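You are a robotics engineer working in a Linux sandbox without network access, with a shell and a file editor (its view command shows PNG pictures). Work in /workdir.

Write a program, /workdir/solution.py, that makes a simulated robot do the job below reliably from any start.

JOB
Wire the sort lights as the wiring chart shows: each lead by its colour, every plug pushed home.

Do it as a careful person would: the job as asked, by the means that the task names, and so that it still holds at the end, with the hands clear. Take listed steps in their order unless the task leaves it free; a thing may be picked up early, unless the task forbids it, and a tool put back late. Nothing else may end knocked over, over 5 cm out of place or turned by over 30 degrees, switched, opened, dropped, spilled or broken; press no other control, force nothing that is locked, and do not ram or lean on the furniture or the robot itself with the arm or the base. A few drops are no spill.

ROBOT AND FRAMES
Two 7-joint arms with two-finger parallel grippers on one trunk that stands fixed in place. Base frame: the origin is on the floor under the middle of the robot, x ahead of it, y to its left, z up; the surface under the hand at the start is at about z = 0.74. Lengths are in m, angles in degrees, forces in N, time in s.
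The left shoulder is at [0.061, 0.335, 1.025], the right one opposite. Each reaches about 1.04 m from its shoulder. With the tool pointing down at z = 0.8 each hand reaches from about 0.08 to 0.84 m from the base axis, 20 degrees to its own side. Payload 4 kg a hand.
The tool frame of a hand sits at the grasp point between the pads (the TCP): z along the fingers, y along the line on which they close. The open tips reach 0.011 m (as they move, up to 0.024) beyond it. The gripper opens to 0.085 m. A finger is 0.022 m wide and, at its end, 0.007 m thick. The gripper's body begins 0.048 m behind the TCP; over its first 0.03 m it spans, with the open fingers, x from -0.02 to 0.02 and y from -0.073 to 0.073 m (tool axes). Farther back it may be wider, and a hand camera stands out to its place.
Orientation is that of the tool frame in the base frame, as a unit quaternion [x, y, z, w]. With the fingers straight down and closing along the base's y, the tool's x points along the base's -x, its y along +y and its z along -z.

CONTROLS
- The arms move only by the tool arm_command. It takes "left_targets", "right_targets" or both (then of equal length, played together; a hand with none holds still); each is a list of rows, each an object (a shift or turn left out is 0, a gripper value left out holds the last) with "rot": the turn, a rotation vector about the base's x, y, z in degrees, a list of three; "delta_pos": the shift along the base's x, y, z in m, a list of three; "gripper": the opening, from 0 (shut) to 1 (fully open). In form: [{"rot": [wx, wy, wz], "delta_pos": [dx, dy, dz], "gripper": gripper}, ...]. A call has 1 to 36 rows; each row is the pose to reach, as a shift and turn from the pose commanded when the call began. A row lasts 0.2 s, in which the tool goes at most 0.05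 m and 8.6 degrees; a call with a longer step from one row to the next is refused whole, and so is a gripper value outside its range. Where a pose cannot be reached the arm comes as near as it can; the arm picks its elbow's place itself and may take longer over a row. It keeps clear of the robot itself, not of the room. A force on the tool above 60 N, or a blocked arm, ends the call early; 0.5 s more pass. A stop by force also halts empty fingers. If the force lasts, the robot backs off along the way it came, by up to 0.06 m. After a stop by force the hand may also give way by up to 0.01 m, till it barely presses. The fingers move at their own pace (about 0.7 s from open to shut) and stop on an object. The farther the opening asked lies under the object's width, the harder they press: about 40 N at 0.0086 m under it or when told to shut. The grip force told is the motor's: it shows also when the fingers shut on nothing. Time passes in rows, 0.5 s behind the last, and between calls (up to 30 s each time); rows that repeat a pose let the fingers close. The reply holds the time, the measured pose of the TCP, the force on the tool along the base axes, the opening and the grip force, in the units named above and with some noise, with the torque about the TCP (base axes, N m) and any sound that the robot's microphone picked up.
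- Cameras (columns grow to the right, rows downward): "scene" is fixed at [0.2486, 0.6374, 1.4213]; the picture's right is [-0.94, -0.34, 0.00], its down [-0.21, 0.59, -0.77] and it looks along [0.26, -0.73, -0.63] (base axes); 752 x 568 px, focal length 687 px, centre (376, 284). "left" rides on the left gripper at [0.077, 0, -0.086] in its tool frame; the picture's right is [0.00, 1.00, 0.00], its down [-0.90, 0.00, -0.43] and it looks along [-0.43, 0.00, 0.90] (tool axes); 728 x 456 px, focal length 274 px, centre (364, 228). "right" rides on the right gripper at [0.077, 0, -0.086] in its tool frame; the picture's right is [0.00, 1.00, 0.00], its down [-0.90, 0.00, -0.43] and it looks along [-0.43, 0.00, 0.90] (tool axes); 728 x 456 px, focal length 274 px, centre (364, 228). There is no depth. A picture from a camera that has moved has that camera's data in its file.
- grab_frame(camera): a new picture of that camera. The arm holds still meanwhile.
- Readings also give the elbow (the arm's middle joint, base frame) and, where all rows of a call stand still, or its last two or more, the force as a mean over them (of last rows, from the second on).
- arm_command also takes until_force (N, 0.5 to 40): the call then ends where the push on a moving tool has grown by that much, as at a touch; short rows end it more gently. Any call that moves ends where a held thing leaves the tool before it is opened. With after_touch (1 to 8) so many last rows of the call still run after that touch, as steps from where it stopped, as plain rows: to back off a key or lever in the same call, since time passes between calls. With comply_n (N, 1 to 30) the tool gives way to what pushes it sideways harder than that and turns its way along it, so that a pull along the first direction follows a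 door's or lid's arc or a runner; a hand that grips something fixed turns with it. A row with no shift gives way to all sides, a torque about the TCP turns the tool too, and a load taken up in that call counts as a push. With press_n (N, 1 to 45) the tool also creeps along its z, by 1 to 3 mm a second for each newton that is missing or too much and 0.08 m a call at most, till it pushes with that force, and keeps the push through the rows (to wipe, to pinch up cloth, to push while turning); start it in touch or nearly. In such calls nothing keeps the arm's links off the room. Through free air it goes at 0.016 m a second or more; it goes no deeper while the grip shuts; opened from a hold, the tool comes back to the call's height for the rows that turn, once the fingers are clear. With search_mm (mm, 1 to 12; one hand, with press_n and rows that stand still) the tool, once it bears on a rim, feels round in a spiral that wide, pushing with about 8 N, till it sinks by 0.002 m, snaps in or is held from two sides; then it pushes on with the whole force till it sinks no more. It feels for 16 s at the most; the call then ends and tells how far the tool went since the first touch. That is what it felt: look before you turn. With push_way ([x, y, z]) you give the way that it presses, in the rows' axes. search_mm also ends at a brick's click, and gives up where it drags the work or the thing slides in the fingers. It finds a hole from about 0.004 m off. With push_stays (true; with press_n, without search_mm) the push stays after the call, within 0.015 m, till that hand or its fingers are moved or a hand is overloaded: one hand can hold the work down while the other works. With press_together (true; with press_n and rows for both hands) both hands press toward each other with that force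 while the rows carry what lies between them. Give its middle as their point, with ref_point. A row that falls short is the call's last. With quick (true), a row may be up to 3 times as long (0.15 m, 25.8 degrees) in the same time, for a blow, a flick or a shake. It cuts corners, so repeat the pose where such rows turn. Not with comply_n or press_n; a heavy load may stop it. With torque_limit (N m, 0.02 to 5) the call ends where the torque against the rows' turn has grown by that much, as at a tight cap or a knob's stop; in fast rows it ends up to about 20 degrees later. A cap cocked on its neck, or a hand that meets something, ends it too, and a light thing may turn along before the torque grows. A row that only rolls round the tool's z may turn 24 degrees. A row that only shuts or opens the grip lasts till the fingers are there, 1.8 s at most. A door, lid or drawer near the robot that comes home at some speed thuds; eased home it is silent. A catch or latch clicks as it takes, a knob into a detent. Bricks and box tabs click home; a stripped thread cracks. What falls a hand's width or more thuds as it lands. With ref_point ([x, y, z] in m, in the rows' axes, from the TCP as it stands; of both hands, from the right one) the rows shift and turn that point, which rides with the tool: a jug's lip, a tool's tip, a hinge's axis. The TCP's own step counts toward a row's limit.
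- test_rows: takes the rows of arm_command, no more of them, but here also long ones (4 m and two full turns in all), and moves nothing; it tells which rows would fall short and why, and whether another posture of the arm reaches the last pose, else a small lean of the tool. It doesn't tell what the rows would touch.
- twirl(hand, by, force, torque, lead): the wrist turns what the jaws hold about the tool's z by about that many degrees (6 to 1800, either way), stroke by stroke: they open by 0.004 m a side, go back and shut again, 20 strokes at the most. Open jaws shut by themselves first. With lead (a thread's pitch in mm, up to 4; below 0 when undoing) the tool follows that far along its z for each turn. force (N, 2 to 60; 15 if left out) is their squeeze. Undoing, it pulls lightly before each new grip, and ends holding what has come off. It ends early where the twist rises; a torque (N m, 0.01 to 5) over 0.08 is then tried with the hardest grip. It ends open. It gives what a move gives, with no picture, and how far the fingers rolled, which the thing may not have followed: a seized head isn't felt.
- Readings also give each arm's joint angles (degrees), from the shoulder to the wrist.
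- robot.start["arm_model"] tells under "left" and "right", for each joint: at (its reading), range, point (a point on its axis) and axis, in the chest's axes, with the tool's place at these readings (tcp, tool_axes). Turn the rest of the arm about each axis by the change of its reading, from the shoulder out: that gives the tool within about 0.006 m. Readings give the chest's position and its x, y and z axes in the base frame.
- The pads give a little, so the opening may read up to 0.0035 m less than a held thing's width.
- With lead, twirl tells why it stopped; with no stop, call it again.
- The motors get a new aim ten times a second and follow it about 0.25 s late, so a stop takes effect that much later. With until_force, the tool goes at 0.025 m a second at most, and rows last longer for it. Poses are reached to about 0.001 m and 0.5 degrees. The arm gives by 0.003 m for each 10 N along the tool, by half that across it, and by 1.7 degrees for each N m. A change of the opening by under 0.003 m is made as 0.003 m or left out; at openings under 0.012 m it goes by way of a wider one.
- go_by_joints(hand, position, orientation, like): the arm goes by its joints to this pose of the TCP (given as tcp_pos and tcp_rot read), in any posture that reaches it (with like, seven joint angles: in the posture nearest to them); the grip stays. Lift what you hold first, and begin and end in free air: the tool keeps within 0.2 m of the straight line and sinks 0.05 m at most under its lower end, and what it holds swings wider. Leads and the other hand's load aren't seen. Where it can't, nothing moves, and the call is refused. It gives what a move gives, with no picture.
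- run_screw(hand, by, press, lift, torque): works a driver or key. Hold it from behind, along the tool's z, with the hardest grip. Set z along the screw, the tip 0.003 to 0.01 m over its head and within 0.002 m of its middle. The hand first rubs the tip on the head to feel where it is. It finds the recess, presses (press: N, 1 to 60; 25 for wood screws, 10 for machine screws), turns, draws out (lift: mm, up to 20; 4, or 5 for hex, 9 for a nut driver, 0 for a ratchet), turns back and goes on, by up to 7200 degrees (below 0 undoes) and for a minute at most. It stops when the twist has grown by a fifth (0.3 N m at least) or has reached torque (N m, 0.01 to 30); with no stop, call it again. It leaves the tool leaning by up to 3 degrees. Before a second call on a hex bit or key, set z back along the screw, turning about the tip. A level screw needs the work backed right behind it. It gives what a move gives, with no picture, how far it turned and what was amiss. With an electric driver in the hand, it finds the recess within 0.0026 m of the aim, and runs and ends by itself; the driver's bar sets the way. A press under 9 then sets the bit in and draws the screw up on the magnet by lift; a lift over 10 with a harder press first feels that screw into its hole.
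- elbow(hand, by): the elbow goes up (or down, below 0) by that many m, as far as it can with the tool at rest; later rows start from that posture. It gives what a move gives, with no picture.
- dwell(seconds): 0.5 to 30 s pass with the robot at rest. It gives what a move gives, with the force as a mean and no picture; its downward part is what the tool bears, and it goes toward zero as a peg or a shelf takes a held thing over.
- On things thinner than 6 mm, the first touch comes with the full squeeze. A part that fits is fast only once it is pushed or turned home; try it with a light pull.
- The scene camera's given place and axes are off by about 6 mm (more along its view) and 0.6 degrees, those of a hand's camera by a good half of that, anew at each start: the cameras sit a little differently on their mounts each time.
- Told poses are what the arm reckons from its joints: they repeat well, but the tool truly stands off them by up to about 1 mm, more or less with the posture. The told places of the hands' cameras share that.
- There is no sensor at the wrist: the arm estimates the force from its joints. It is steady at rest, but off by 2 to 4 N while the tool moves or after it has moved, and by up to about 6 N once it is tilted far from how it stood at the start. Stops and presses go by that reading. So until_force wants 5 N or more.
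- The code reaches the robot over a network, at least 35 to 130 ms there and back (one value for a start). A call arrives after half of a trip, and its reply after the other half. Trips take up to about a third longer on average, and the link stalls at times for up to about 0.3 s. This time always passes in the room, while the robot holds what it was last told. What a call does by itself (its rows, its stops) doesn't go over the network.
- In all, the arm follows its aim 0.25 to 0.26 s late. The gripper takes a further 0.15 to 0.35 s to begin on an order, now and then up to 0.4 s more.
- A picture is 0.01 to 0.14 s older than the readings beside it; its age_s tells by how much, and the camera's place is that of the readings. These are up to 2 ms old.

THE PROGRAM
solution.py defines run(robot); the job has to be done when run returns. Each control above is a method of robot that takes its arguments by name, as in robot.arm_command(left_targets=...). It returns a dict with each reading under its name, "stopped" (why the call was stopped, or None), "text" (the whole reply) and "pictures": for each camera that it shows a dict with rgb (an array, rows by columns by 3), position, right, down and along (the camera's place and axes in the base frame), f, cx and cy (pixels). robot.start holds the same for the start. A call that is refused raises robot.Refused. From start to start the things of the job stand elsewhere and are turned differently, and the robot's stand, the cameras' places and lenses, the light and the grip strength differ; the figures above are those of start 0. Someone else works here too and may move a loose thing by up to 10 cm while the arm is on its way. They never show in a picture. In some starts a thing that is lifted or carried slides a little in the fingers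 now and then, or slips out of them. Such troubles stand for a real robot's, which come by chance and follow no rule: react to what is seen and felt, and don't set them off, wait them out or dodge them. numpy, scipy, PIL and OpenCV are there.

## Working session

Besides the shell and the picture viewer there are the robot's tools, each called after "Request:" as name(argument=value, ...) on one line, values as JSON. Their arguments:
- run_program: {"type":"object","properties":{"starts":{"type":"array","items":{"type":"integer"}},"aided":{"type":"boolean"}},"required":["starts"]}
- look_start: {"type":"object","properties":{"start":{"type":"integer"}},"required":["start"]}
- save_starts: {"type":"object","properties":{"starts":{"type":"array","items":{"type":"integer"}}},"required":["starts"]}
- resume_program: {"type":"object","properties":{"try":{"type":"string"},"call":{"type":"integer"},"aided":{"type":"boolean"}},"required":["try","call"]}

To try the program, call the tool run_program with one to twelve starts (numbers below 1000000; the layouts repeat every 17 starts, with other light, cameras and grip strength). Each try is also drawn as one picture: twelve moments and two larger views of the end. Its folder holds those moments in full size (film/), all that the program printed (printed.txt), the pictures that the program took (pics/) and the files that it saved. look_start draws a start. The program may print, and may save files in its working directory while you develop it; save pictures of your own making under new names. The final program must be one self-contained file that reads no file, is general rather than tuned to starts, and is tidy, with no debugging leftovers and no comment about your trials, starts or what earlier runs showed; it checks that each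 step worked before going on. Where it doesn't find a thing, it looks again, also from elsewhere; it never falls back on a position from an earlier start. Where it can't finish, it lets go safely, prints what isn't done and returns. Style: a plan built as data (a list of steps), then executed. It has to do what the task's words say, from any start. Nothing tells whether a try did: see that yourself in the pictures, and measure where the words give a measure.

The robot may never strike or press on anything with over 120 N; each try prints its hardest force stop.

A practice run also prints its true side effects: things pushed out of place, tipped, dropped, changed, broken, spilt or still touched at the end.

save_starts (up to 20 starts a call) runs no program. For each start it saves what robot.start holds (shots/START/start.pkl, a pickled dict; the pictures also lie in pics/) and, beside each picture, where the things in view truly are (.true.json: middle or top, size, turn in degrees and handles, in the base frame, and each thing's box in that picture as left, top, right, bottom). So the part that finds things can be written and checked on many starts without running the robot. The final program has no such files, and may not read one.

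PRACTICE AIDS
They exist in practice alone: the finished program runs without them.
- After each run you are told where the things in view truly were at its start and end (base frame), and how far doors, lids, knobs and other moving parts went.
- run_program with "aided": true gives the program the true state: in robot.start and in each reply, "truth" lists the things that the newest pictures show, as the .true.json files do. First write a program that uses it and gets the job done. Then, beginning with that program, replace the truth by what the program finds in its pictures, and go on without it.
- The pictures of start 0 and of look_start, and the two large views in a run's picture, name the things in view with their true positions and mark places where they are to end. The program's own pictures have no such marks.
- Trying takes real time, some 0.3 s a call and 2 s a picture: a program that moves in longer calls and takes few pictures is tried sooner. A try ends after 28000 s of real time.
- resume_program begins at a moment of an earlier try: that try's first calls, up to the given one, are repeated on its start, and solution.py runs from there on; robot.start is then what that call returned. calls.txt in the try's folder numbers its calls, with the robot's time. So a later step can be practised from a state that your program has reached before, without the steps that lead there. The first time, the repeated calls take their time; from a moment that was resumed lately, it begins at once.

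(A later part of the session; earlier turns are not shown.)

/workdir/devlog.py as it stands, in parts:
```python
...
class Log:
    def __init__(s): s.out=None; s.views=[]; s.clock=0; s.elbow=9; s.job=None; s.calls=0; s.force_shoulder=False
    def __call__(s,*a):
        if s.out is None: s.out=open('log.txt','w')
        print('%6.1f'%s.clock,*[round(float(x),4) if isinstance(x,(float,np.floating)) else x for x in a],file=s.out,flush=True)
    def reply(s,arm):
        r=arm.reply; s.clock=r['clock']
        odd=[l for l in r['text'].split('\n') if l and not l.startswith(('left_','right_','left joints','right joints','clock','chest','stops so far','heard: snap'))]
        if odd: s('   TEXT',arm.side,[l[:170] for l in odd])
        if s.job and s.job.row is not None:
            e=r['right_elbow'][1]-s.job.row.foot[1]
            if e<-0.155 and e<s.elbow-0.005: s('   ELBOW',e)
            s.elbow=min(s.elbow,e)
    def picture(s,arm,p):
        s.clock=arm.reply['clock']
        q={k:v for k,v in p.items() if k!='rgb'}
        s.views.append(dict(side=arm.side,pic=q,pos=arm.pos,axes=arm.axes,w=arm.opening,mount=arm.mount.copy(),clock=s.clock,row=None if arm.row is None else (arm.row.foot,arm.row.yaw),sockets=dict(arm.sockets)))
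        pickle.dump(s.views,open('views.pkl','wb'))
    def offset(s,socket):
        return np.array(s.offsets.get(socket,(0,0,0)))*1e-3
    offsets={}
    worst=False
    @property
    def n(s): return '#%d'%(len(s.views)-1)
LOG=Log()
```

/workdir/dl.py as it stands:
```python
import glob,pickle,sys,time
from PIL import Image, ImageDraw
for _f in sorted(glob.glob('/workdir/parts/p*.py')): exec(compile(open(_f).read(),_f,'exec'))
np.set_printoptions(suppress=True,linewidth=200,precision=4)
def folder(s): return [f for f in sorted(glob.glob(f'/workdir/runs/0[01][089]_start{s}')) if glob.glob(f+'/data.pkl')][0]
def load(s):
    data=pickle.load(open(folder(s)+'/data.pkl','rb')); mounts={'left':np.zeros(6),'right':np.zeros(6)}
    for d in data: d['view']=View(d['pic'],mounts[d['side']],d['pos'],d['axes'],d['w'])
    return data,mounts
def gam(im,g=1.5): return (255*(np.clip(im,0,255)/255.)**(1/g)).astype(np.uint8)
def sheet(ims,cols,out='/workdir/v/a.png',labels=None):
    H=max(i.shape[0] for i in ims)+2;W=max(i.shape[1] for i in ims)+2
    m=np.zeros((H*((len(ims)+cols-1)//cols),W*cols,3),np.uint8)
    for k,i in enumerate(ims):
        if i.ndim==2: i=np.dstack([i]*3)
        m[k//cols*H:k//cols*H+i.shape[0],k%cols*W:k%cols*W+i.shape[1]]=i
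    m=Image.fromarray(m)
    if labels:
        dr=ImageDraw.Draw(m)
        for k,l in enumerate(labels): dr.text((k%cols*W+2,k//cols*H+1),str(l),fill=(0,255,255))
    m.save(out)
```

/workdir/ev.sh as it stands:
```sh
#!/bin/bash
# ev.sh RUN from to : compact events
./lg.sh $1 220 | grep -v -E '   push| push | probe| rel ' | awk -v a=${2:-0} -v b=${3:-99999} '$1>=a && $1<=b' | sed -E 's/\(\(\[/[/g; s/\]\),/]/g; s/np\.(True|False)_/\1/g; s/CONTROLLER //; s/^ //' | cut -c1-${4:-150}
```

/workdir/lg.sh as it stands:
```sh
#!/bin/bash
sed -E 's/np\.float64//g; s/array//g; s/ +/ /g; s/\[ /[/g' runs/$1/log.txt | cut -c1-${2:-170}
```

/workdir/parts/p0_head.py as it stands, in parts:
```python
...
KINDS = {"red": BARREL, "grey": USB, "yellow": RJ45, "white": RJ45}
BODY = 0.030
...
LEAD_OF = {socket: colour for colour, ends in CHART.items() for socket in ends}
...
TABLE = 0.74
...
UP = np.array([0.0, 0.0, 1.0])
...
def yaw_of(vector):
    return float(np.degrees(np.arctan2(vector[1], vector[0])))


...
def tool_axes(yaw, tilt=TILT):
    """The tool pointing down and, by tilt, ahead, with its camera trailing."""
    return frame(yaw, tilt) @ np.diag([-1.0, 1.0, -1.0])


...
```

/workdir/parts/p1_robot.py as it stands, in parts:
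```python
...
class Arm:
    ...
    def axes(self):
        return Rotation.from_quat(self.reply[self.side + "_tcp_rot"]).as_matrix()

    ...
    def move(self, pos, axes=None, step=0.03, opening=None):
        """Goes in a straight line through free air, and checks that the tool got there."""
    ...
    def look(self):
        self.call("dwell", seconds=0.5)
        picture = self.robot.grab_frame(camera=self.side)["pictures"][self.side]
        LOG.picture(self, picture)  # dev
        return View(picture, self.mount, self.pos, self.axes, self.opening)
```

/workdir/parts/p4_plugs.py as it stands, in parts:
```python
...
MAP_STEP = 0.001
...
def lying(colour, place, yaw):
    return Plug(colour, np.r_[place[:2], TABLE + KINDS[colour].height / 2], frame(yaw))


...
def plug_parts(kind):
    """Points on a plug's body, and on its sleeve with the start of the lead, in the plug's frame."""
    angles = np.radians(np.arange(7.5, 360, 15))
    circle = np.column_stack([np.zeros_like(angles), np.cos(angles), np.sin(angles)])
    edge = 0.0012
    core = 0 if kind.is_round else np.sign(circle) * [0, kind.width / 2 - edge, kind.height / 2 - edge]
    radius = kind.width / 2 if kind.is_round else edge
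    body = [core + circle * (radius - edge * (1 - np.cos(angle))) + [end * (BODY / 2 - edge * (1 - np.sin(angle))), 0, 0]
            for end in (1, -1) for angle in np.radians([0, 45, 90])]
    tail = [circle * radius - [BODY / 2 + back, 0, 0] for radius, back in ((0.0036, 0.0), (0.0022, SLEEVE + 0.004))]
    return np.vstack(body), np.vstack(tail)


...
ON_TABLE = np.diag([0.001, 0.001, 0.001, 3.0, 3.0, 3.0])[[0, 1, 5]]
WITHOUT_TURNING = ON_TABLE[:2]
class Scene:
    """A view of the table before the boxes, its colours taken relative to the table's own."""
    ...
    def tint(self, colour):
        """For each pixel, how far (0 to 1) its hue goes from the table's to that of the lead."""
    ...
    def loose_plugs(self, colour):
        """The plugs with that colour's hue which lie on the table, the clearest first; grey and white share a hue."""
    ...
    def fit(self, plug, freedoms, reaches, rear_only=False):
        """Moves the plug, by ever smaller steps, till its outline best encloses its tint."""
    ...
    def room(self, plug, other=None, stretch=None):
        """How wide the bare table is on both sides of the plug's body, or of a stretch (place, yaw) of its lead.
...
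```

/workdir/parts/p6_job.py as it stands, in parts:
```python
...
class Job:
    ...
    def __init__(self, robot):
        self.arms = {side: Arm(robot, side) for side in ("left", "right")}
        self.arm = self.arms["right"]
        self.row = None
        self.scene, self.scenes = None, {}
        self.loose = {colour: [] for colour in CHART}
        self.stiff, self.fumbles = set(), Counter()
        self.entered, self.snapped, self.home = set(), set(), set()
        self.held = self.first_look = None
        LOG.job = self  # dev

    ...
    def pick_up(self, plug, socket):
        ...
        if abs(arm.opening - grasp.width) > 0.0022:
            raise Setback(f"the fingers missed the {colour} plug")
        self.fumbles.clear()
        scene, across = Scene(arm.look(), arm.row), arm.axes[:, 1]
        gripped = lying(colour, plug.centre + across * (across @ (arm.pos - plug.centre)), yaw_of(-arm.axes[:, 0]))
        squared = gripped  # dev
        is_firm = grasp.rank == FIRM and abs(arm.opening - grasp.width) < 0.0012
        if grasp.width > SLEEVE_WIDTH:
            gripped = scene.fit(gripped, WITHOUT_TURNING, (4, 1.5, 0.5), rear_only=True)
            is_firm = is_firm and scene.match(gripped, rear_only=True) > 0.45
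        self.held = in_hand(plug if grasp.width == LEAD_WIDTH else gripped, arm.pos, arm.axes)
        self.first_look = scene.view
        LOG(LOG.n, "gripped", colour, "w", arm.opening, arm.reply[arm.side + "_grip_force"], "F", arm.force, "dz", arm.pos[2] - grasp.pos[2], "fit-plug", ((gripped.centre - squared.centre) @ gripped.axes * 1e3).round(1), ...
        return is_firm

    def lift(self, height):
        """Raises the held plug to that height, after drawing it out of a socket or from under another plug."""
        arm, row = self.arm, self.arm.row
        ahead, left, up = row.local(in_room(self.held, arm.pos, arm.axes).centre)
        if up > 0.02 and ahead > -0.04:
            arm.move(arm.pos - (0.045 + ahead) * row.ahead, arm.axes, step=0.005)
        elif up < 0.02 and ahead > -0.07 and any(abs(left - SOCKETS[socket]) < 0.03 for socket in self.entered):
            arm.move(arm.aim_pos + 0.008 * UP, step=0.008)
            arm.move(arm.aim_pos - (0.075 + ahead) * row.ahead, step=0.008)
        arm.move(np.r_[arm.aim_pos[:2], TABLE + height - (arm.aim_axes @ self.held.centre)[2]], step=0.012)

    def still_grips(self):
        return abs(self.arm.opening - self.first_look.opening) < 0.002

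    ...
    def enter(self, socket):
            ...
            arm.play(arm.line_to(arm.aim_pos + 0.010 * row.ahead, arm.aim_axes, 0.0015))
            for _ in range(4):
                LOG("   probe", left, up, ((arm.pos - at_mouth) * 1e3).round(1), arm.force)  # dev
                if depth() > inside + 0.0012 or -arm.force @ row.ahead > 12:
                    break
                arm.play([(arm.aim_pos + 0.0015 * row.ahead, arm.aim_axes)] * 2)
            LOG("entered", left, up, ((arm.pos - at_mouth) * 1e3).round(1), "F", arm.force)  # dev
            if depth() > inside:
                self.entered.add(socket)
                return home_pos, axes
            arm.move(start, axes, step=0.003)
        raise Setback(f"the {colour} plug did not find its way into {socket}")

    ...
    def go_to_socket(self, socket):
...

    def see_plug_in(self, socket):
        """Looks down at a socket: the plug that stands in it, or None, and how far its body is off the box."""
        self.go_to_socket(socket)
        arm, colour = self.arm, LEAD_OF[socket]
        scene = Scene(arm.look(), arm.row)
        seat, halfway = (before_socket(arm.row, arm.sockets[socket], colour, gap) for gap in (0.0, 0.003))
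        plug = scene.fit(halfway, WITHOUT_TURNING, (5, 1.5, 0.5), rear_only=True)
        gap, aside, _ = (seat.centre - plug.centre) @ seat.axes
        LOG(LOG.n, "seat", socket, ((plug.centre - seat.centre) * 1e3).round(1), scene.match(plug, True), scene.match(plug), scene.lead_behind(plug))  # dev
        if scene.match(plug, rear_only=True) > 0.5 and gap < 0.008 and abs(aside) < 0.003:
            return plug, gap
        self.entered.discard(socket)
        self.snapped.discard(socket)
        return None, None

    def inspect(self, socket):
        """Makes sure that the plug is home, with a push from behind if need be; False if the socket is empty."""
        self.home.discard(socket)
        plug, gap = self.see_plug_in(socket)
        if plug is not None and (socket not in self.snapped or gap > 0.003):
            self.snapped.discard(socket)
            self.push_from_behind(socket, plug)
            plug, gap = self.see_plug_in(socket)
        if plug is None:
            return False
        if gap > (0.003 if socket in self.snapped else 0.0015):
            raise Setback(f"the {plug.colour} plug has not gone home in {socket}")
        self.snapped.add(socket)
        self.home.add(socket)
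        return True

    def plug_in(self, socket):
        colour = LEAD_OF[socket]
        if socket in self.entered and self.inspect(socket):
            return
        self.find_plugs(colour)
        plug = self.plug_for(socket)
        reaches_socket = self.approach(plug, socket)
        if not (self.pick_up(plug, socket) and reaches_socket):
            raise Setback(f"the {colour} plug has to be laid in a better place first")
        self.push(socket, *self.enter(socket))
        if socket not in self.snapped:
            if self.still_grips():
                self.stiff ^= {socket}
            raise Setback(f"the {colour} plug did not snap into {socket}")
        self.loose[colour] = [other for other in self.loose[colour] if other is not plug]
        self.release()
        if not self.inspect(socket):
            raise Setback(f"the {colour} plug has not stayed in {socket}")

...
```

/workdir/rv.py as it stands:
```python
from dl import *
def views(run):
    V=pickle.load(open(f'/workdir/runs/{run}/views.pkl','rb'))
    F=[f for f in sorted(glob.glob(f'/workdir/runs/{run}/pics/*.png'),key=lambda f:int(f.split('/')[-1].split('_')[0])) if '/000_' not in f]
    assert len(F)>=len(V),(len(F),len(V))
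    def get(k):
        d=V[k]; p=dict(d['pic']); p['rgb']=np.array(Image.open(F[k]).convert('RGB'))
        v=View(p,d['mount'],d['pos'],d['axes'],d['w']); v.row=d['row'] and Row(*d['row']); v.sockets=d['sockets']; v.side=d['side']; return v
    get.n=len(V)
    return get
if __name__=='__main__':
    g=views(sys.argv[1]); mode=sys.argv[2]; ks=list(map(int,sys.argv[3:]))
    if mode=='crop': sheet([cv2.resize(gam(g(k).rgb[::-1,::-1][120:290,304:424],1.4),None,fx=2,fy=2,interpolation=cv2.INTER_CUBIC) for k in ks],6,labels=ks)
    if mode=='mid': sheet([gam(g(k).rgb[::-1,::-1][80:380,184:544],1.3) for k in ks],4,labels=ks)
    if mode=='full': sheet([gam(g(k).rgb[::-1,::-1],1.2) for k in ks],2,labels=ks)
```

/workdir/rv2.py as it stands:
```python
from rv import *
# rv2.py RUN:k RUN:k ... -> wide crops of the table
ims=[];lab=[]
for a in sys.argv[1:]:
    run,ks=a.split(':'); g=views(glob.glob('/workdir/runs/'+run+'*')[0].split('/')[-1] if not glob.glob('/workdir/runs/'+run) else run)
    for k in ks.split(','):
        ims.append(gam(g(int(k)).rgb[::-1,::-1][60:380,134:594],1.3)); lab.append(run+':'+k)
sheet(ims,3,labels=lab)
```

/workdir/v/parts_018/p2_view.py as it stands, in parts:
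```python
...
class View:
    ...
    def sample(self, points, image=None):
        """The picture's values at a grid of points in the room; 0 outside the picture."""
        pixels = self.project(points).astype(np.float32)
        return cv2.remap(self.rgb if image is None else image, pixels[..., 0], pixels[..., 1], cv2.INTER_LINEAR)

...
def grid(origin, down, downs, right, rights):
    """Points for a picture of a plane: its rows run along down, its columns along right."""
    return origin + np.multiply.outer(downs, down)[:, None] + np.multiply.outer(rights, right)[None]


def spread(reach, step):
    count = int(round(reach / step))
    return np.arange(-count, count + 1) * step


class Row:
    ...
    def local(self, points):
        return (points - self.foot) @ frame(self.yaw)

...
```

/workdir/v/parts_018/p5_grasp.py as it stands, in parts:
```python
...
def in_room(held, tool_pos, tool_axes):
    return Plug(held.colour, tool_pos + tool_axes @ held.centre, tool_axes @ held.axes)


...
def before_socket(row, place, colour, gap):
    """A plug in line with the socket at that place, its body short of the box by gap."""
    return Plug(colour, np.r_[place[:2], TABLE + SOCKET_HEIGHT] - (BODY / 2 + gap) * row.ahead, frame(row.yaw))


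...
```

View /workdir/v/a.png

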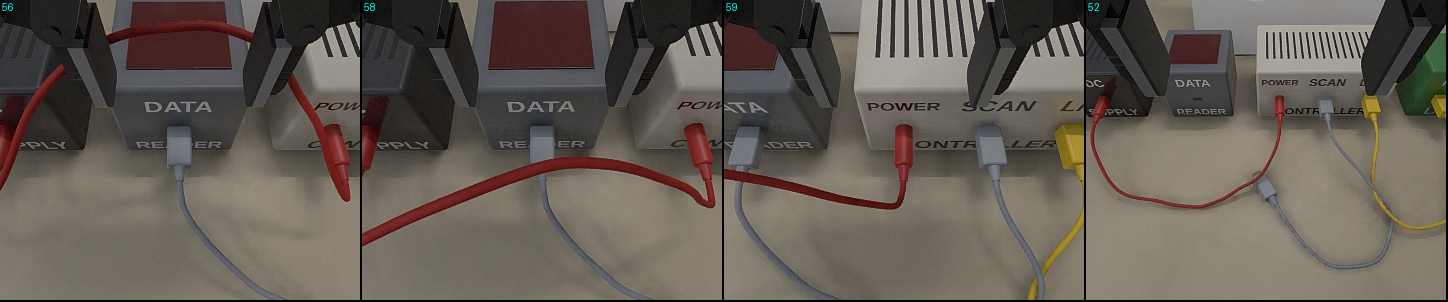

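```bash
cd /workdir && grep -h gripped runs/01[4-9]*/log.txt | sed -E 's/.*gripped (\w+) w ([0-9.]+).*fit-plug \[([^]]*)\].*/\1 \2 \3/' | awk '$2>0.011' | python -c "
import sys,numpy as np
R=[l.split() for l in sys.stdin]
for c in ('red','grey','yellow','white'):
    a=np.array([[float(x) for x in r[2:4]] for r in R if r[0]==c]); print(c,len(a),a.mean(0).round(2),a.std(0).round(2),np.sort(a[:,0])[[0,1,2,-3,-2,-1]],np.sort(a[:,1])[[0,1,-2,-1]])
"; ./ev.sh 019_start97 0 9999 120 | grep -E 'order|look for|lay down|SETBACK' | sed -n 5,12p; python rv.py 019_start89 crop 18 19 20 21; cp v/a.png v/b.png; python rv2.py 019_start97:17,19,24,29,34,39
```

```text
red 62 [-0.6 -0.2] [0.61 0.74] [-1.8 -1.3 -1.3  0.3  0.8  2.7] [-2.  -2.   1.3  1.5]
grey 60 [ 0.83 -0.03] [0.98 0.72] [-0.5 -0.2 -0.2  3.3  4.7  5.5] [-2.  -2.   1.2  1.2]
yellow 59 [ 0.08 -0.03] [0.4  0.79] [-0.7 -0.7 -0.5  0.8  0.8  1. ] [-1.5 -1.5  1.7  1.7]
white 58 [ 0.7  -0.04] [0.38 0.8 ] [-0.2 -0.   0.2  1.3  1.3  1.5] [-1.7 -1.5  1.7  1.8]
94.2 order ['SCAN', 'DATA', 'DC', 'POWER', 'LINE', 'IN', 'OUT', 'BIN'] 2.3767 left {('SCAN', 'LINE'): 1.6}
120.5 #17 look for grey [[0.503, -0.027] -35, 0.83, 0.006), [0.568, 0.062] -34, 0.75, 0.03)]
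138.3 SETBACK the grey plug has to be laid in a better place first
139.2 lay down [0.5 -0.0571 0.7397] 0.0064
156.7 #20 look for grey [[0.501, -0.056] -1, 0.86, 0.03), [0.54 , 0.046] 1, 0.79, 0.03)]
204.4 #25 look for grey [[0.552, 0.059] 1, 0.78, 0.03)]
253.5 #30 look for red [[0.495, 0.133] -11, 0.92, 0.025), [0.523, 0.281] -11, 0.89, 0.03)]
302.7 #35 look for red [[0.496, 0.131] -24, 0.93, 0.03)]
```

View /workdir/v/b.png

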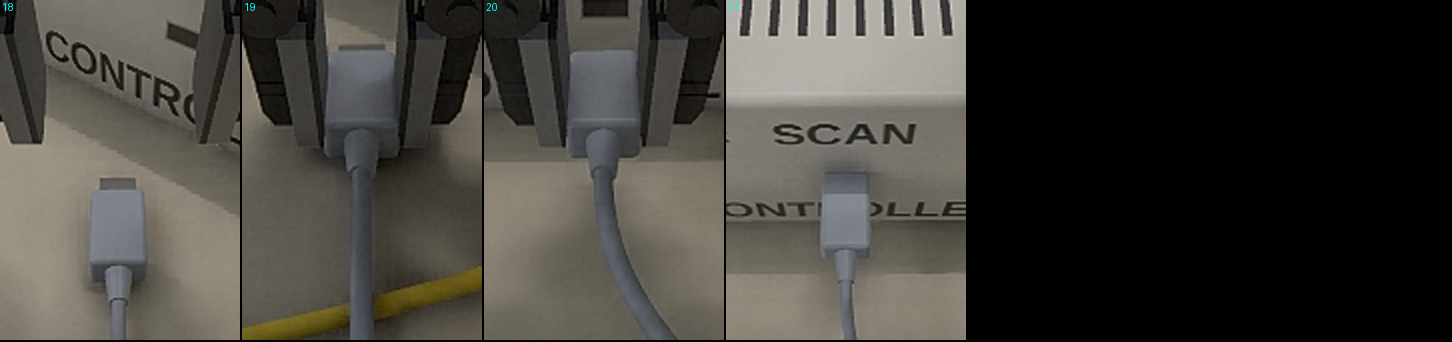

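View /workdir/v/a.png

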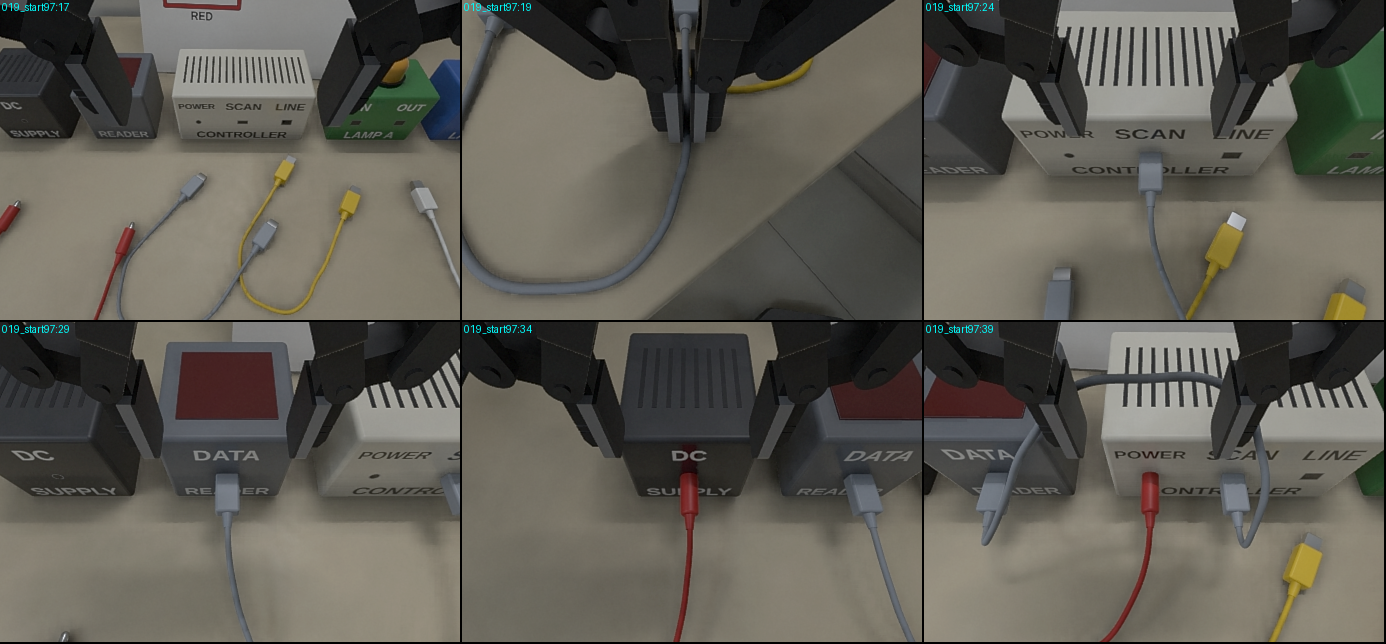

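```bash
cd /workdir && cp -r parts v/parts_019 && python - <<'EOF'
def sub(f,a,b,n=1):
    s=open('parts/'+f).read(); assert s.count(a)==1,(f,a,s.count(a)); open('parts/'+f,'w').write(s.replace(a,b))
def between(f,a,b,new):
    s=open('parts/'+f).read(); i=s.index(a); j=s.index(b,i); open('parts/'+f,'w').write(s[:i]+new+s[j:])
sub('p6_job.py','WITHOUT_TURNING, (4, 1.5, 0.5), rear_only=True)\n            is_firm','WITHOUT_TURNING, (2, 0.6), rear_only=True)\n            is_firm')
between('p6_job.py','    def lift(self','    def still_grips','''    def lift(self, height):
        """Raises the held plug to that height, after drawing it out of a socket or from under other leads."""
        arm, row = self.arm, self.arm.row
        ahead, _, up = row.local(in_room(self.held, arm.pos, arm.axes).centre)
        if up < 0.02:
            arm.move(arm.aim_pos + 0.006 * (UP - row.ahead), step=0.008)
            arm.move(arm.aim_pos + 0.005 * UP - max(0.03, 0.07 + ahead) * row.ahead, step=0.008)
        elif ahead > -0.04:
            arm.move(arm.pos - (0.045 + ahead) * row.ahead, arm.axes, step=0.005)
        arm.move(np.r_[arm.aim_pos[:2], TABLE + height - (arm.aim_axes @ self.held.centre)[2]], step=0.012)

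''')
between('p6_job.py','    def see_plug_in','    def inspect','''    def see_plug_in(self, socket):
        """Looks down at a socket: the plug that stands in it, or None, and how far its body is off the box.

        A lead may hang in the line of sight, so what is not plain is looked at again from elsewhere.
        """
        self.go_to_socket(socket)
        arm, row, above = self.arm, self.arm.row, self.arm.aim_pos
        seat, halfway = (before_socket(row, arm.sockets[socket], LEAD_OF[socket], gap) for gap in (0.0, 0.003))
        clearest, sight = 0.5, (None, None)
        for back, left in ((0.0, 0.0), (0.025, 0.03), (0.045, -0.03)):
            if back:
                arm.move(above - back * row.ahead + left * row.left)
            scene = Scene(arm.look(), row)
            plug = scene.fit(halfway, WITHOUT_TURNING, (5, 1.5, 0.5), rear_only=True)
            gap, aside, _ = (seat.centre - plug.centre) @ seat.axes
            match = scene.match(plug, rear_only=True)
            LOG(LOG.n, "seat", socket, ((plug.centre - seat.centre) * 1e3).round(1), match)  # dev
            if match > clearest and gap < 0.008 and abs(aside) < 0.003:
                clearest, sight = match, (plug, gap)
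                if LOG.all_views: continue  # dev
                if match > 0.6 and gap < 0.002:
                    break
        return sight

''')
sub('p6_job.py','''        if plug is None:
            return False
''','''        if plug is None:
            self.entered.discard(socket)
            self.snapped.discard(socket)
            return False
        self.entered.add(socket)
''')
sub('p6_job.py','if socket in self.entered and self.inspect(socket):','if socket in self.tried and self.inspect(socket):')
sub('p6_job.py','''                self.entered.add(socket)
                return home_pos''','''                self.tried.add(socket)
                self.entered.add(socket)
                return home_pos''')
sub('p6_job.py','self.entered, self.snapped, self.home = set(), set(), set()','self.tried, self.entered, self.snapped, self.home = set(), set(), set(), set()')
sub('p4_plugs.py','''    body = [core + circle * (radius - edge * (1 - np.cos(angle))) + [end * (BODY / 2 - edge * (1 - np.sin(angle))), 0, 0]
            for end in (1, -1) for angle in np.radians([0, 45, 90])]''','''    rounding = [(edge * (1 - np.cos(angle)), edge * (1 - np.sin(angle))) for angle in np.radians([0, 45, 90])]
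    body = [core + circle * (radius - inward) + [end * (BODY / 2 - short), 0, 0]
            for end in (1, -1) for inward, short in rounding]''')
s=open('devlog.py').read(); open('devlog.py','w').write(s.replace("    worst=False","    worst=False\n    all_views=False"))
EOF
./build.sh; cat > t15.py <<'EOF'
from rv import *
import re
# in-hand fit: narrow search against the wide one
for d in sorted(glob.glob('/workdir/runs/01[4-9]*')):
    run=d.split('/')[-1]; L=open(d+'/log.txt').read().split('\n'); g=None
    for i,l in enumerate(L):
        m=re.search(r'#(\d+) hover \[(.*?)\] (\S+)',l)
        if m: c=np.array(m.group(2).split(),float)
        m=re.search(r'#(\d+) gripped (\w+) w (\S+).*fit-plug \[(.*?)\]',l)
        if m and float(m.group(3))>0.011:
            old=np.array(m.group(4).split(),float)
            if abs(old[0])<1.7 and abs(old[1])<1.9: continue
            g=g or views(run); v=g(int(m.group(1))); sc=Scene(v,v.row); a=v.tool_axes[:,1]
            p=lying(m.group(2),c+a*(a@(v.tool_pos-c)),yaw_of(-v.tool_axes[:,0])); q=sc.fit(p,WITHOUT_TURNING,(2,0.6),rear_only=True)
            end=[re.search(r'pushed (\w+) \[\s*(\S+)',x).groups() for x in L[i:i+60] if 'pushed' in x][:1]
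            print(run,m.group(1),m.group(2),old[:2],((q.centre-p.centre)@p.axes*1e3).round(1)[:2],round(float(sc.match(q,True)),2),end)
EOF
python t15.py
```

```text
1327 solution.py
014_start19 55 red [-1.8 -1.5] [-1.8 -1.5] 0.89 [('True', '-1.1')]
016_start35 34 grey [3.3 0.7] [2.6 0.7] 0.66 [('True', '3.')]
016_start37 19 grey [ 0.2 -2. ] [ 0.2 -2. ] 0.75 [('True', '-0.6')]
016_start37 24 grey [ 0.7 -2. ] [ 0.7 -2. ] 0.78 [('True', '0.5')]
016_start37 49 red [ 0.2 -2. ] [ 0.2 -2. ] 0.98 [('True', '-2.7')]
016_start37 54 red [-0.8 -2. ] [-0.7 -2. ] 0.94 [('True', '-2.9')]
016_start38 19 grey [ 2.2 -0.5] [ 2.  -0.5] 0.71 [('True', '2.3')]
016_start41 19 grey [4.7 0.3] [2.2 0.2] 0.75 [('True', '4.3')]
016_start45 55 red [ 2.7 -0.2] [ 2.6 -0.2] 0.79 [('True', '0.4')]
019_start89 19 grey [ 5.5 -0.7] [ 1.1 -0.7] 0.71 [('True', '6.1')]
```

```bash
cd /workdir && sed -i 's/worst=False/worst=True/; s/all_views=False/all_views=True/' devlog.py
```

```text
(no output)
```

Request:
run_program(starts=[103,106,114,117], aided=true)

```text
start 103: the program ran to its end; ended at 1381 s after 1020 calls; force stops 0; side effects: none; picture: runs/020_start103/film.png
truly, at the start (base frame, m): red lead middle [0.439, 0.164, 0.744]; red plug middle [0.485, 0.282, 0.746], turned -56.0 degrees; red plug middle [0.566, 0.159, 0.747], turned -59.0 degrees; grey lead middle [0.501, 0.059, 0.743]; grey plug middle [0.612, 0.092, 0.745], turned -104.0 degrees; grey plug middle [0.586, -0.016, 0.745], turned -100.0 degrees; yellow lead middle [0.483, -0.072, 0.743]; yellow plug middle [0.592, -0.087, 0.747], turned -122.0 degrees; yellow plug middle [0.544, -0.163, 0.747], turned -122.0 degrees; white lead middle [0.349, -0.267, 0.735]; white plug middle [0.456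, -0.234, 0.747], turned -99.0 degrees; white plug middle [0.44, -0.333, 0.747], turned -99.0 degrees
truly, at the end (base frame, m): red lead middle [0.504, 0.231, 0.752]; red plug middle [0.635, 0.29, 0.78], turned -90.0 degrees; red plug middle [0.572, 0.155, 0.747], turned -82.0 degrees; grey lead middle [0.542, 0.08, 0.761]; grey plug middle [0.635, 0.165, 0.78], turned -90.0 degrees; grey plug middle [0.634, -0.005, 0.78], turned -90.0 degrees; yellow lead middle [0.539, -0.113, 0.761]; yellow plug middle [0.636, -0.065, 0.78], turned -90.0 degrees; yellow plug middle [0.636, -0.16, 0.78], turned -90.0 degrees; white lead middle [0.539, -0.282, 0.76]; white plug middle [0.636, -0.22, 0.78], turned -90.0 degrees; white plug middle [0.636, -0.345, 0.78], turned -90.0 degrees
plug_in CONTROLLER POWER: the red plug no longer lies where it was seen.
plug_in CONTROLLER POWER: the red plug no longer lies where it was seen.
plug_in CONTROLLER POWER: the red plug no longer lies where it was seen.
plug_in CONTROLLER POWER: the red plug no longer lies where it was seen.
plug_in CONTROLLER POWER: the red plug no longer lies where it was seen.
plug_in CONTROLLER POWER: the red plug no longer lies where it was seen.
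plug_in CONTROLLER POWER: the red plug no longer lies where it was seen.
plug_in CONTROLLER POWER: the red plug no longer lies where it was seen.
plug_in CONTROLLER POWER: the red plug no longer lies where it was seen.
plug_in CONTROLLER POWER: the red plug no longer lies where it was seen.
plug_in CONTROLLER POWER: the red plug no longer lies where it was seen.
plug_in CONTROLLER POWER: the red plug no longer lies where it was seen.
plug_in CONTROLLER POWER: the red plug no longer lies where it was seen.
plug_in CONTROLLER POWER: the red plug no longer lies where it was seen.
plug_in CONTROLLER POWER: the red plug no longer lies where it was seen.
plug_in CONTROLLER POWER: the red plug no longer lies where it was seen.
plug_in CONTROLLER POWER: the red plug no longer lies where it was seen.
plug_in CONTROLLER POWER: the red plug no longer lies where it was seen.
Not done: the red plug is not home in CONTROLLER POWER.

start 106: the program ran to its end; ended at 1166 s after 863 calls; force stops 0; side effects: none; picture: runs/020_start106/film.png
truly, at the start (base frame, m): red lead middle [0.437, 0.268, 0.743]; red plug middle [0.554, 0.317, 0.746], turned -103.0 degrees; red plug middle [0.52, 0.171, 0.746], turned -103.0 degrees; grey lead middle [0.482, -0.032, 0.743]; grey plug middle [0.535, 0.073, 0.745], turned -55.0 degrees; grey plug middle [0.593, -0.021, 0.746], turned -52.0 degrees; yellow lead middle [0.51, -0.078, 0.745]; yellow plug middle [0.622, -0.101, 0.747], turned -119.0 degrees; yellow plug middle [0.566, -0.166, 0.747], turned -123.0 degrees; white lead middle [0.435, -0.264, 0.743]; white plug middle [0.549, -0.269, 0.747], turned -119.0 degrees; white plug middle [0.5, -0.357, 0.747], turned -119.0 degrees
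truly, at the end (base frame, m): red lead middle [0.545, 0.172, 0.764]; red plug middle [0.635, 0.29, 0.78], turned -90.0 degrees; red plug middle [0.635, 0.055, 0.78], turned -90.0 degrees; grey lead middle [0.529, 0.068, 0.756]; grey plug middle [0.634, 0.165, 0.78], turned -90.0 degrees; grey plug middle [0.593, -0.048, 0.77], turned -98.0 degrees; yellow lead middle [0.543, -0.093, 0.766]; yellow plug middle [0.636, -0.065, 0.78], turned -90.0 degrees; yellow plug middle [0.636, -0.16, 0.78], turned -90.0 degrees; white lead middle [0.539, -0.282, 0.761]; white plug middle [0.636, -0.22, 0.78], turned -90.0 degrees; white plug middle [0.636, -0.345, 0.78], turned -90.0 degrees
plug_in LAMP A OUT: the white plug has slipped in the fingers.
plug_in READER DATA: the grey plug has to be laid in a better place first.
plug_in CONTROLLER SCAN: no hand can get at the grey plug.
plug_in CONTROLLER SCAN: no hand can get at the grey plug.
plug_in CONTROLLER SCAN: no hand can get at the grey plug.
plug_in CONTROLLER SCAN: no hand can get at the grey plug.
plug_in CONTROLLER SCAN: no hand can get at the grey plug.
plug_in CONTROLLER SCAN: no hand can get at the grey plug.
plug_in CONTROLLER SCAN: no hand can get at the grey plug.
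plug_in CONTROLLER SCAN: no hand can get at the grey plug.
plug_in CONTROLLER SCAN: no hand can get at the grey plug.
plug_in CONTROLLER SCAN: no hand can get at the grey plug.
plug_in CONTROLLER SCAN: no hand can get at the grey plug.
plug_in CONTROLLER SCAN: no hand can get at the grey plug.
plug_in CONTROLLER SCAN: no hand can get at the grey plug.
plug_in CONTROLLER SCAN: no hand can get at the grey plug.
plug_in CONTROLLER SCAN: no hand can get at the grey plug.
plug_in CONTROLLER SCAN: no hand can get at the grey plug.
plug_in CONTROLLER SCAN: no hand can get at the grey plug.
plug_in CONTROLLER SCAN: no hand can get at the grey plug.
Not done: the grey plug is not home in CONTROLLER SCAN.

start 114: the program ran to its end; ended at 954 s after 687 calls; force stops 0; side effects: none; picture: runs/020_start114/film.png
truly, at the start (base frame, m): red lead middle [0.407, 0.226, 0.743]; red plug middle [0.523, 0.28, 0.746], turned -101.0 degrees; red plug middle [0.494, 0.133, 0.746], turned -101.0 degrees; grey lead middle [0.453, 0.076, 0.743]; grey plug middle [0.566, 0.061, 0.745], turned -126.0 degrees; grey plug middle [0.501, -0.028, 0.746], turned -126.0 degrees; yellow lead middle [0.482, -0.048, 0.743]; yellow plug middle [0.591, -0.061, 0.747], turned -121.0 degrees; yellow plug middle [0.545, -0.138, 0.747], turned -121.0 degrees; white lead middle [0.451, -0.288, 0.743]; white plug middle [0.55, -0.234, 0.747], turned -87.0 degrees; white plug middle [0.554, -0.334, 0.747], turned -87.0 degrees
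truly, at the end (base frame, m): red lead middle [0.547, 0.172, 0.758]; red plug middle [0.635, 0.29, 0.779], turned -89.0 degrees; red plug middle [0.635, 0.055, 0.78], turned -90.0 degrees; grey lead middle [0.542, 0.079, 0.76]; grey plug middle [0.634, 0.165, 0.78], turned -90.0 degrees; grey plug middle [0.634, -0.005, 0.78], turned -90.0 degrees; yellow lead middle [0.539, -0.113, 0.761]; yellow plug middle [0.636, -0.065, 0.78], turned -90.0 degrees; yellow plug middle [0.636, -0.16, 0.78], turned -90.0 degrees; white lead middle [0.539, -0.283, 0.761]; white plug middle [0.636, -0.22, 0.78], turned -90.0 degrees; white plug middle [0.636, -0.345, 0.78], turned -90.0 degrees
plug_in CONTROLLER POWER: the red plug has to be laid in a better place first.
plug_in CONTROLLER SCAN: the grey plug has to be laid in a better place first.
plug_in CONTROLLER SCAN: the grey plug has to be laid in a better place first.
plug_in READER DATA: the grey plug has to be laid in a better place first.
All eight plugs are home.

start 117: the program ran to its end; ended at 797 s after 593 calls; force stops 0; side effects: none; picture: runs/020_start117/film.png
truly, at the start (base frame, m): red lead middle [0.551, 0.1, 0.743]; red plug middle [0.657, 0.173, 0.746], turned -91.0 degrees; red plug middle [0.652, 0.024, 0.746], turned -92.0 degrees; grey lead middle [0.557, 0.04, 0.744]; grey plug middle [0.668, 0.063, 0.745], turned -107.0 degrees; grey plug middle [0.636, -0.042, 0.745], turned -108.0 degrees; yellow lead middle [0.537, -0.204, 0.743]; yellow plug middle [0.635, -0.155, 0.747], turned -88.0 degrees; yellow plug middle [0.639, -0.245, 0.747], turned -88.0 degrees; white lead middle [0.553, -0.378, 0.743]; white plug middle [0.626, -0.292, 0.747], turned -67.0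 degrees; white plug middle [0.666, -0.384, 0.747], turned -67.0 degrees
truly, at the end (base frame, m): red lead middle [0.597, 0.122, 0.759]; red plug middle [0.685, 0.24, 0.779], turned -90.0 degrees; red plug middle [0.685, 0.005, 0.78], turned -90.0 degrees; grey lead middle [0.591, 0.03, 0.763]; grey plug middle [0.684, 0.115, 0.781], turned -90.0 degrees; grey plug middle [0.684, -0.055, 0.78], turned -90.0 degrees; yellow lead middle [0.589, -0.163, 0.761]; yellow plug middle [0.686, -0.115, 0.78], turned -90.0 degrees; yellow plug middle [0.686, -0.21, 0.78], turned -90.0 degrees; white lead middle [0.589, -0.333, 0.759]; white plug middle [0.686, -0.27, 0.78], turned -90.0 degrees; white plug middle [0.686, -0.395, 0.78], turned -90.0 degrees
inspect CONTROLLER SCAN: the left hand fell short of its aim.
All eight plugs are home.
```

```bash
cd /workdir; ./ev.sh 020_start103 0 9999 150 | grep -E 'order|look for red' | head -6; ./ev.sh 020_start106 0 9999 170 | grep -E 'order|look for grey|SETBACK|slip|lay down|TEXT' | head -24; ./ev.sh 020_start117 0 9999 170 | grep -B4 -A1 SETBACK
```

```text
85.1 #13 look for red [[0.484, 0.283] 34, 0.88, 0.03), [0.566, 0.159] 31, 0.83, 0.03)]
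101.5 order ['IN', 'OUT', 'LINE', 'SCAN', 'BIN', 'DATA', 'DC', 'POWER'] 9.9231 left {('LINE', 'SCAN'): 0.9, ('SCAN', 'Y DC'): 1.5, ('SCAN', 'OWER'): 1
551.8 #59 look for red [[0.484, 0.283] 34, 0.87, 0.03)]
556.1 #60 look for red [[0.484, 0.283] 34, 0.87, 0.03), [0.566, 0.158] 32, 0.65, 0.009)]
611.1 #67 look for red []
615.1 #68 look for red [[0.572, 0.156] 9, 0.72, 0.006)]
81.7 #14 look for grey [[0.594, -0.021] 37, 0.82, 0.03), [0.536, 0.073] 35, 0.79, 0.03)]
100.6 order ['POWER', 'OUT', 'DATA', 'IN', 'DC', 'BIN', 'LINE', 'SCAN'] 10.6594 left {('OWER', 'DATA'): 1.0, ('DATA', 'A IN'): 1.5, ('A IN', 'LINE'): 1.2, ('A IN', 'SCAN'
163.2 slip 0 0.6733 0.6733
237.5 slip 8 0.3523 0.3075
237.5 SETBACK the white plug has slipped in the fingers
238.3 lay down [0.5185 -0.2187 0.7407] 0.0
310.1 slip 0 0.7027 0.7027
343.3 #35 look for grey [[0.594, -0.021] 39, 0.82, 0.03), [0.536, 0.074] 35, 0.67, 0.003)]
365.9 SETBACK the grey plug has to be laid in a better place first
366.8 lay down [0.5397 0.1333 0.7399] 0.0
385.7 #38 look for grey [[0.537, 0.14 ] 29, 0.81, 0.024), [0.593, -0.016] 15, 0.81, 0.03)]
414.9 slip 1 0.4456 0.4434
476.4 slip 1 0.5434 0.5304
536.6 slip 0 0.7151 0.7151
605.8 slip 1 0.2755 0.2503
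631.8 TEXT right ['right hand out of reach, approached as far as the arm can: row 1']
667.7 slip 1 0.6071 0.5159
702.3 #73 look for grey [[0.613, -0.051] -11, 0.8, 0.003)]
702.3 SETBACK no hand can get at the grey plug
722.4 #74 look for grey [[0.612, -0.046] -8, 0.82, 0.003)]
722.4 SETBACK no hand can get at the grey plug
726.6 #75 look for grey [[0.612, -0.047] -9, 0.81, 0.003)]
726.6 SETBACK no hand can get at the grey plug
744.9 #76 look for grey [[0.612, -0.047] -10, 0.8, 0.003)]
707.6 TEXT left ['left hand out of reach, approached as far as the arm can: row 2 (row 2: joint 4 at its end (1 is at the shoulder); short by 0.01 m and 0.0 degrees)']
707.6 SHORT [-8.3 5.4 0.2] [-0.2 -0.2 -0.2] [0.5 0.1 -2.1] [32. 77. 2. 2. -2. 101. 148.]
708.6 TEXT left ['left hand out of reach, approached as far as the arm can: row 1 (row 1: joint 4 at its end (1 is at the shoulder); short by 0.009 m and 1.0 degrees)']
708.6 SHORT [-8. 5.1 -0.7] [-0.2 -0.2 -0.2] [1.5 0.4 -1.5] [32. 77. 3. 2. -3. 101. 148.]
708.6 SETBACK the left hand fell short of its aim
712.2 STEP inspect SCAN
```

```bash
cd /workdir && python rv2.py 020_start103:60,68,69 020_start106:74,38 && cp v/a.png v/b.png; ./ev.sh 020_start106 195 240 170; python rv.py 020_start106 crop 24 25 26 27; cat > t16.py <<'EOF'
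from rv import *
g=views('020_start103')
for k in (69,71):
    v=g(k); sc=Scene(v,v.row); print(k,[(p.centre.round(3),round(yaw_of(p.axes[:,0])),round(float(sc.match(p)),2)) for p in sc.loose_plugs('red')])
    p=sc.fit(lying('red',np.array([0.572,0.156]),9),ON_TABLE,(6,3,1.5,.6)); print(p.centre,yaw_of(p.axes[:,0]),sc.match(p),sc.room(p))
EOF
python t16.py
```

```text
218.2 #25 hover [0.5468 -0.2672 0.747 ] -28.5 match 0.8601 room 0.03 (0.017, (0.031), 0, 15, -29) [-13. 42. -42. 108. 61. 44. 86.]
227.1 closed 0.0168
228.2 #26 gripped white w 0.0168 40.8 F [2.3 -0.2 -0.8] dz -0.0004 fit-plug [0.7 0.7 0. ] in hand [-4.1 0.7 21.6] 0.7698
237.5 slip 8 0.3523 0.3075
237.5 SETBACK the white plug has slipped in the fingers
238.3 lay down [0.5185 -0.2187 0.7407] 0.0
69 []
[0.5728 0.1561 0.7465] 8.099999999999998 0.71635497 0.03
71 [(array([0.572, 0.156, 0.746]), 8, 0.7)]
[0.572  0.156  0.7465] 8.099999999999998 0.69537884 0.0045
```

View /workdir/v/b.png

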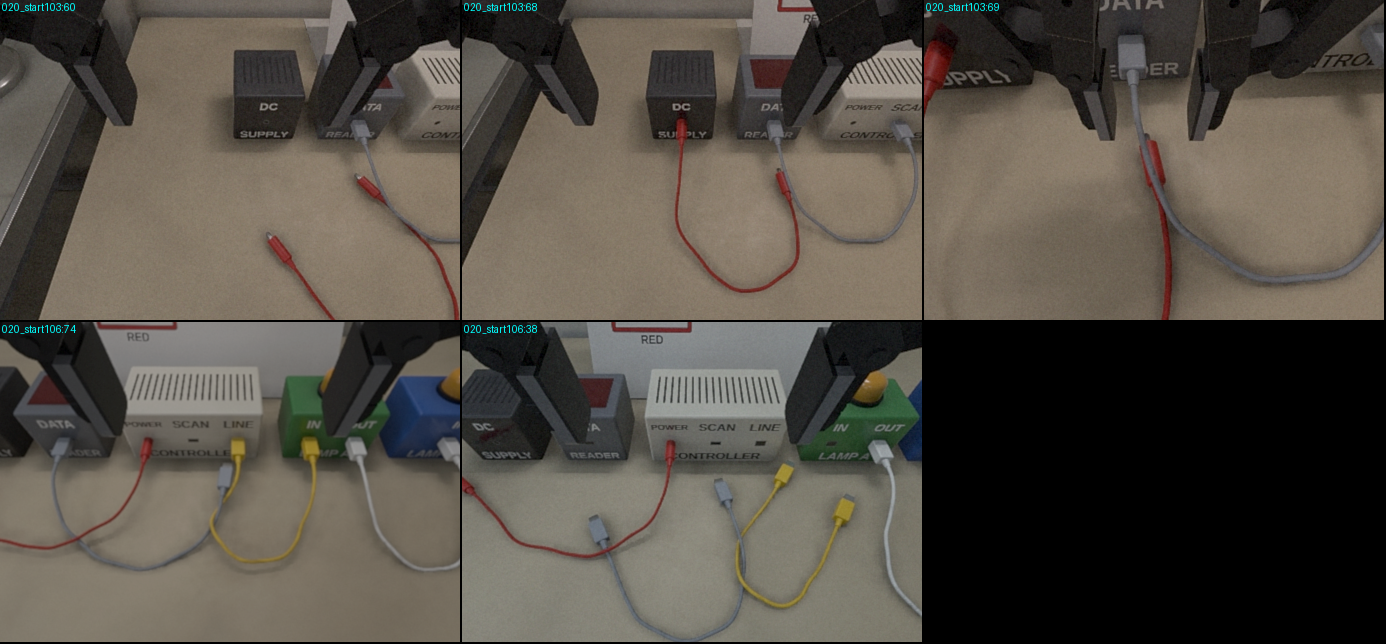

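View /workdir/v/a.png

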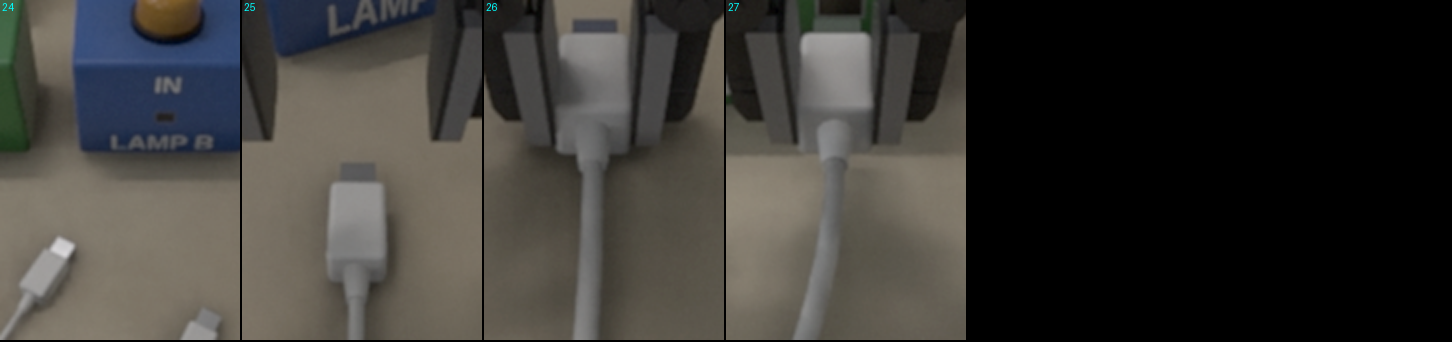

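```bash
cd /workdir && grep -h ' slip ' runs/0{19,20}*/log.txt | awk '{print $3}' | sort -n | uniq -c | awk '{printf "%s:%s ",$2,$1}'; echo; grep -h ' seat ' runs/020*/log.txt | python -c "
import sys,re,numpy as np
R=[(l.split('seat ')[1].split(' [')[0],np.array(re.search(r'\[(.*?)\]',l).group(1).split(),float),float(l.split()[-1])) for l in sys.stdin]
A=np.array([np.r_[r[1][:2],r[2]] for r in R]); n=len(A)//3*3
print(len(A)); good=A[:,2]>0.5
print(A[good].mean(0).round(2),A[good].std(0).round(2),A[good].min(0),A[good].max(0)); print([(r[0],r[1][:2].tolist(),r[2]) for r in R if r[2]<0.55][:12])"
```

```text
-3:1 -2:1 -1:2 0:61 1:21 2:1 8:1 
264
[0.46 0.19 0.81] [0.66 0.4  0.09] [-1.2    -0.7     0.5829] [1.8    1.5    0.9547]
[]
```

```bash
cd /workdir && cat > t17.py <<'EOF'
from rv import *
import re
rows=[]
for d in sorted(glob.glob('/workdir/runs/01[6-9]*')+glob.glob('/workdir/runs/020*')):
    run=d.split('/')[-1]; col=None
    for l in open(d+'/log.txt'):
        m=re.search(r'STEP plug_in (.*)',l)
        if m: col=LEAD_OF[m.group(1).strip()]
        m=re.search(r'#(\d+) hover \[(.*?)\] (\S+) match (\S+) room (\S+)',l)
        if m: rows.append((run,int(m.group(1)),col,np.array(m.group(2).split(),float),float(m.group(3)),float(m.group(4)),float(m.group(5))))
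rows.append(('020_start103',69,'red',np.array([0.5728,0.1561,0]),8.1,.72,.03))
out={}; G={}
for run,k,col,c,yaw,match,room in rows:
    if run not in G: G={run:views(run)}
    v=G[run](k); sc=Scene(v,v.row); plug=lying(col,c,yaw); ahead,left,up=plug.axes.T
    top=grid(plug.centre+up*KINDS[col].height/2,ahead,spread(0.009,MAP_STEP),left,spread(0.003,MAP_STEP))
    out.setdefault(col,[]).append((round(float(v.sample(top,sc.tint(col)).mean()),2),run[:3]+run[9:],k,round(match,2),room))
for c,a in out.items(): a.sort(); print(c,len(a),a[:5],'median',a[len(a)//2][0],'least match',sorted(x[3] for x in a)[:4])
EOF
python t17.py
```

```text
red 61 [(0.38, '020103', 69, 0.72, 0.03), (0.83, '01643', 53, 0.93, 0.03), (0.83, '01992', 48, 0.92, 0.03), (0.84, '01641', 56, 0.89, 0.03), (0.84, '01878', 53, 0.91, 0.03)] median 0.92 least match [0.72, 0.89, 0.89, 0.9]
grey 67 [(0.53, '01762', 43, 0.62, 0.0035), (0.66, '020106', 36, 0.76, 0.0035), (1.0, '01635', 33, 0.85, 0.03), (1.0, '01637', 18, 0.86, 0.03), (1.0, '01637', 23, 0.85, 0.03)] median 1.0 least match [0.62, 0.75, 0.76, 0.77]
yellow 63 [(0.85, '01762', 18, 0.89, 0.03), (0.85, '01996', 18, 0.93, 0.03), (0.85, '020114', 69, 0.84, 0.03), (0.9, '01876', 38, 0.91, 0.03), (0.91, '019100', 45, 0.92, 0.03)] median 1.0 least match [0.82, 0.83, 0.83, 0.84]
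white 61 [(0.99, '01871', 38, 0.94, 0.03), (1.0, '01635', 48, 0.89, 0.03), (1.0, '01635', 53, 0.9, 0.03), (1.0, '01637', 38, 0.84, 0.03), (1.0, '01637', 43, 0.94, 0.03)] median 1.0 least match [0.71, 0.72, 0.74, 0.75]
```

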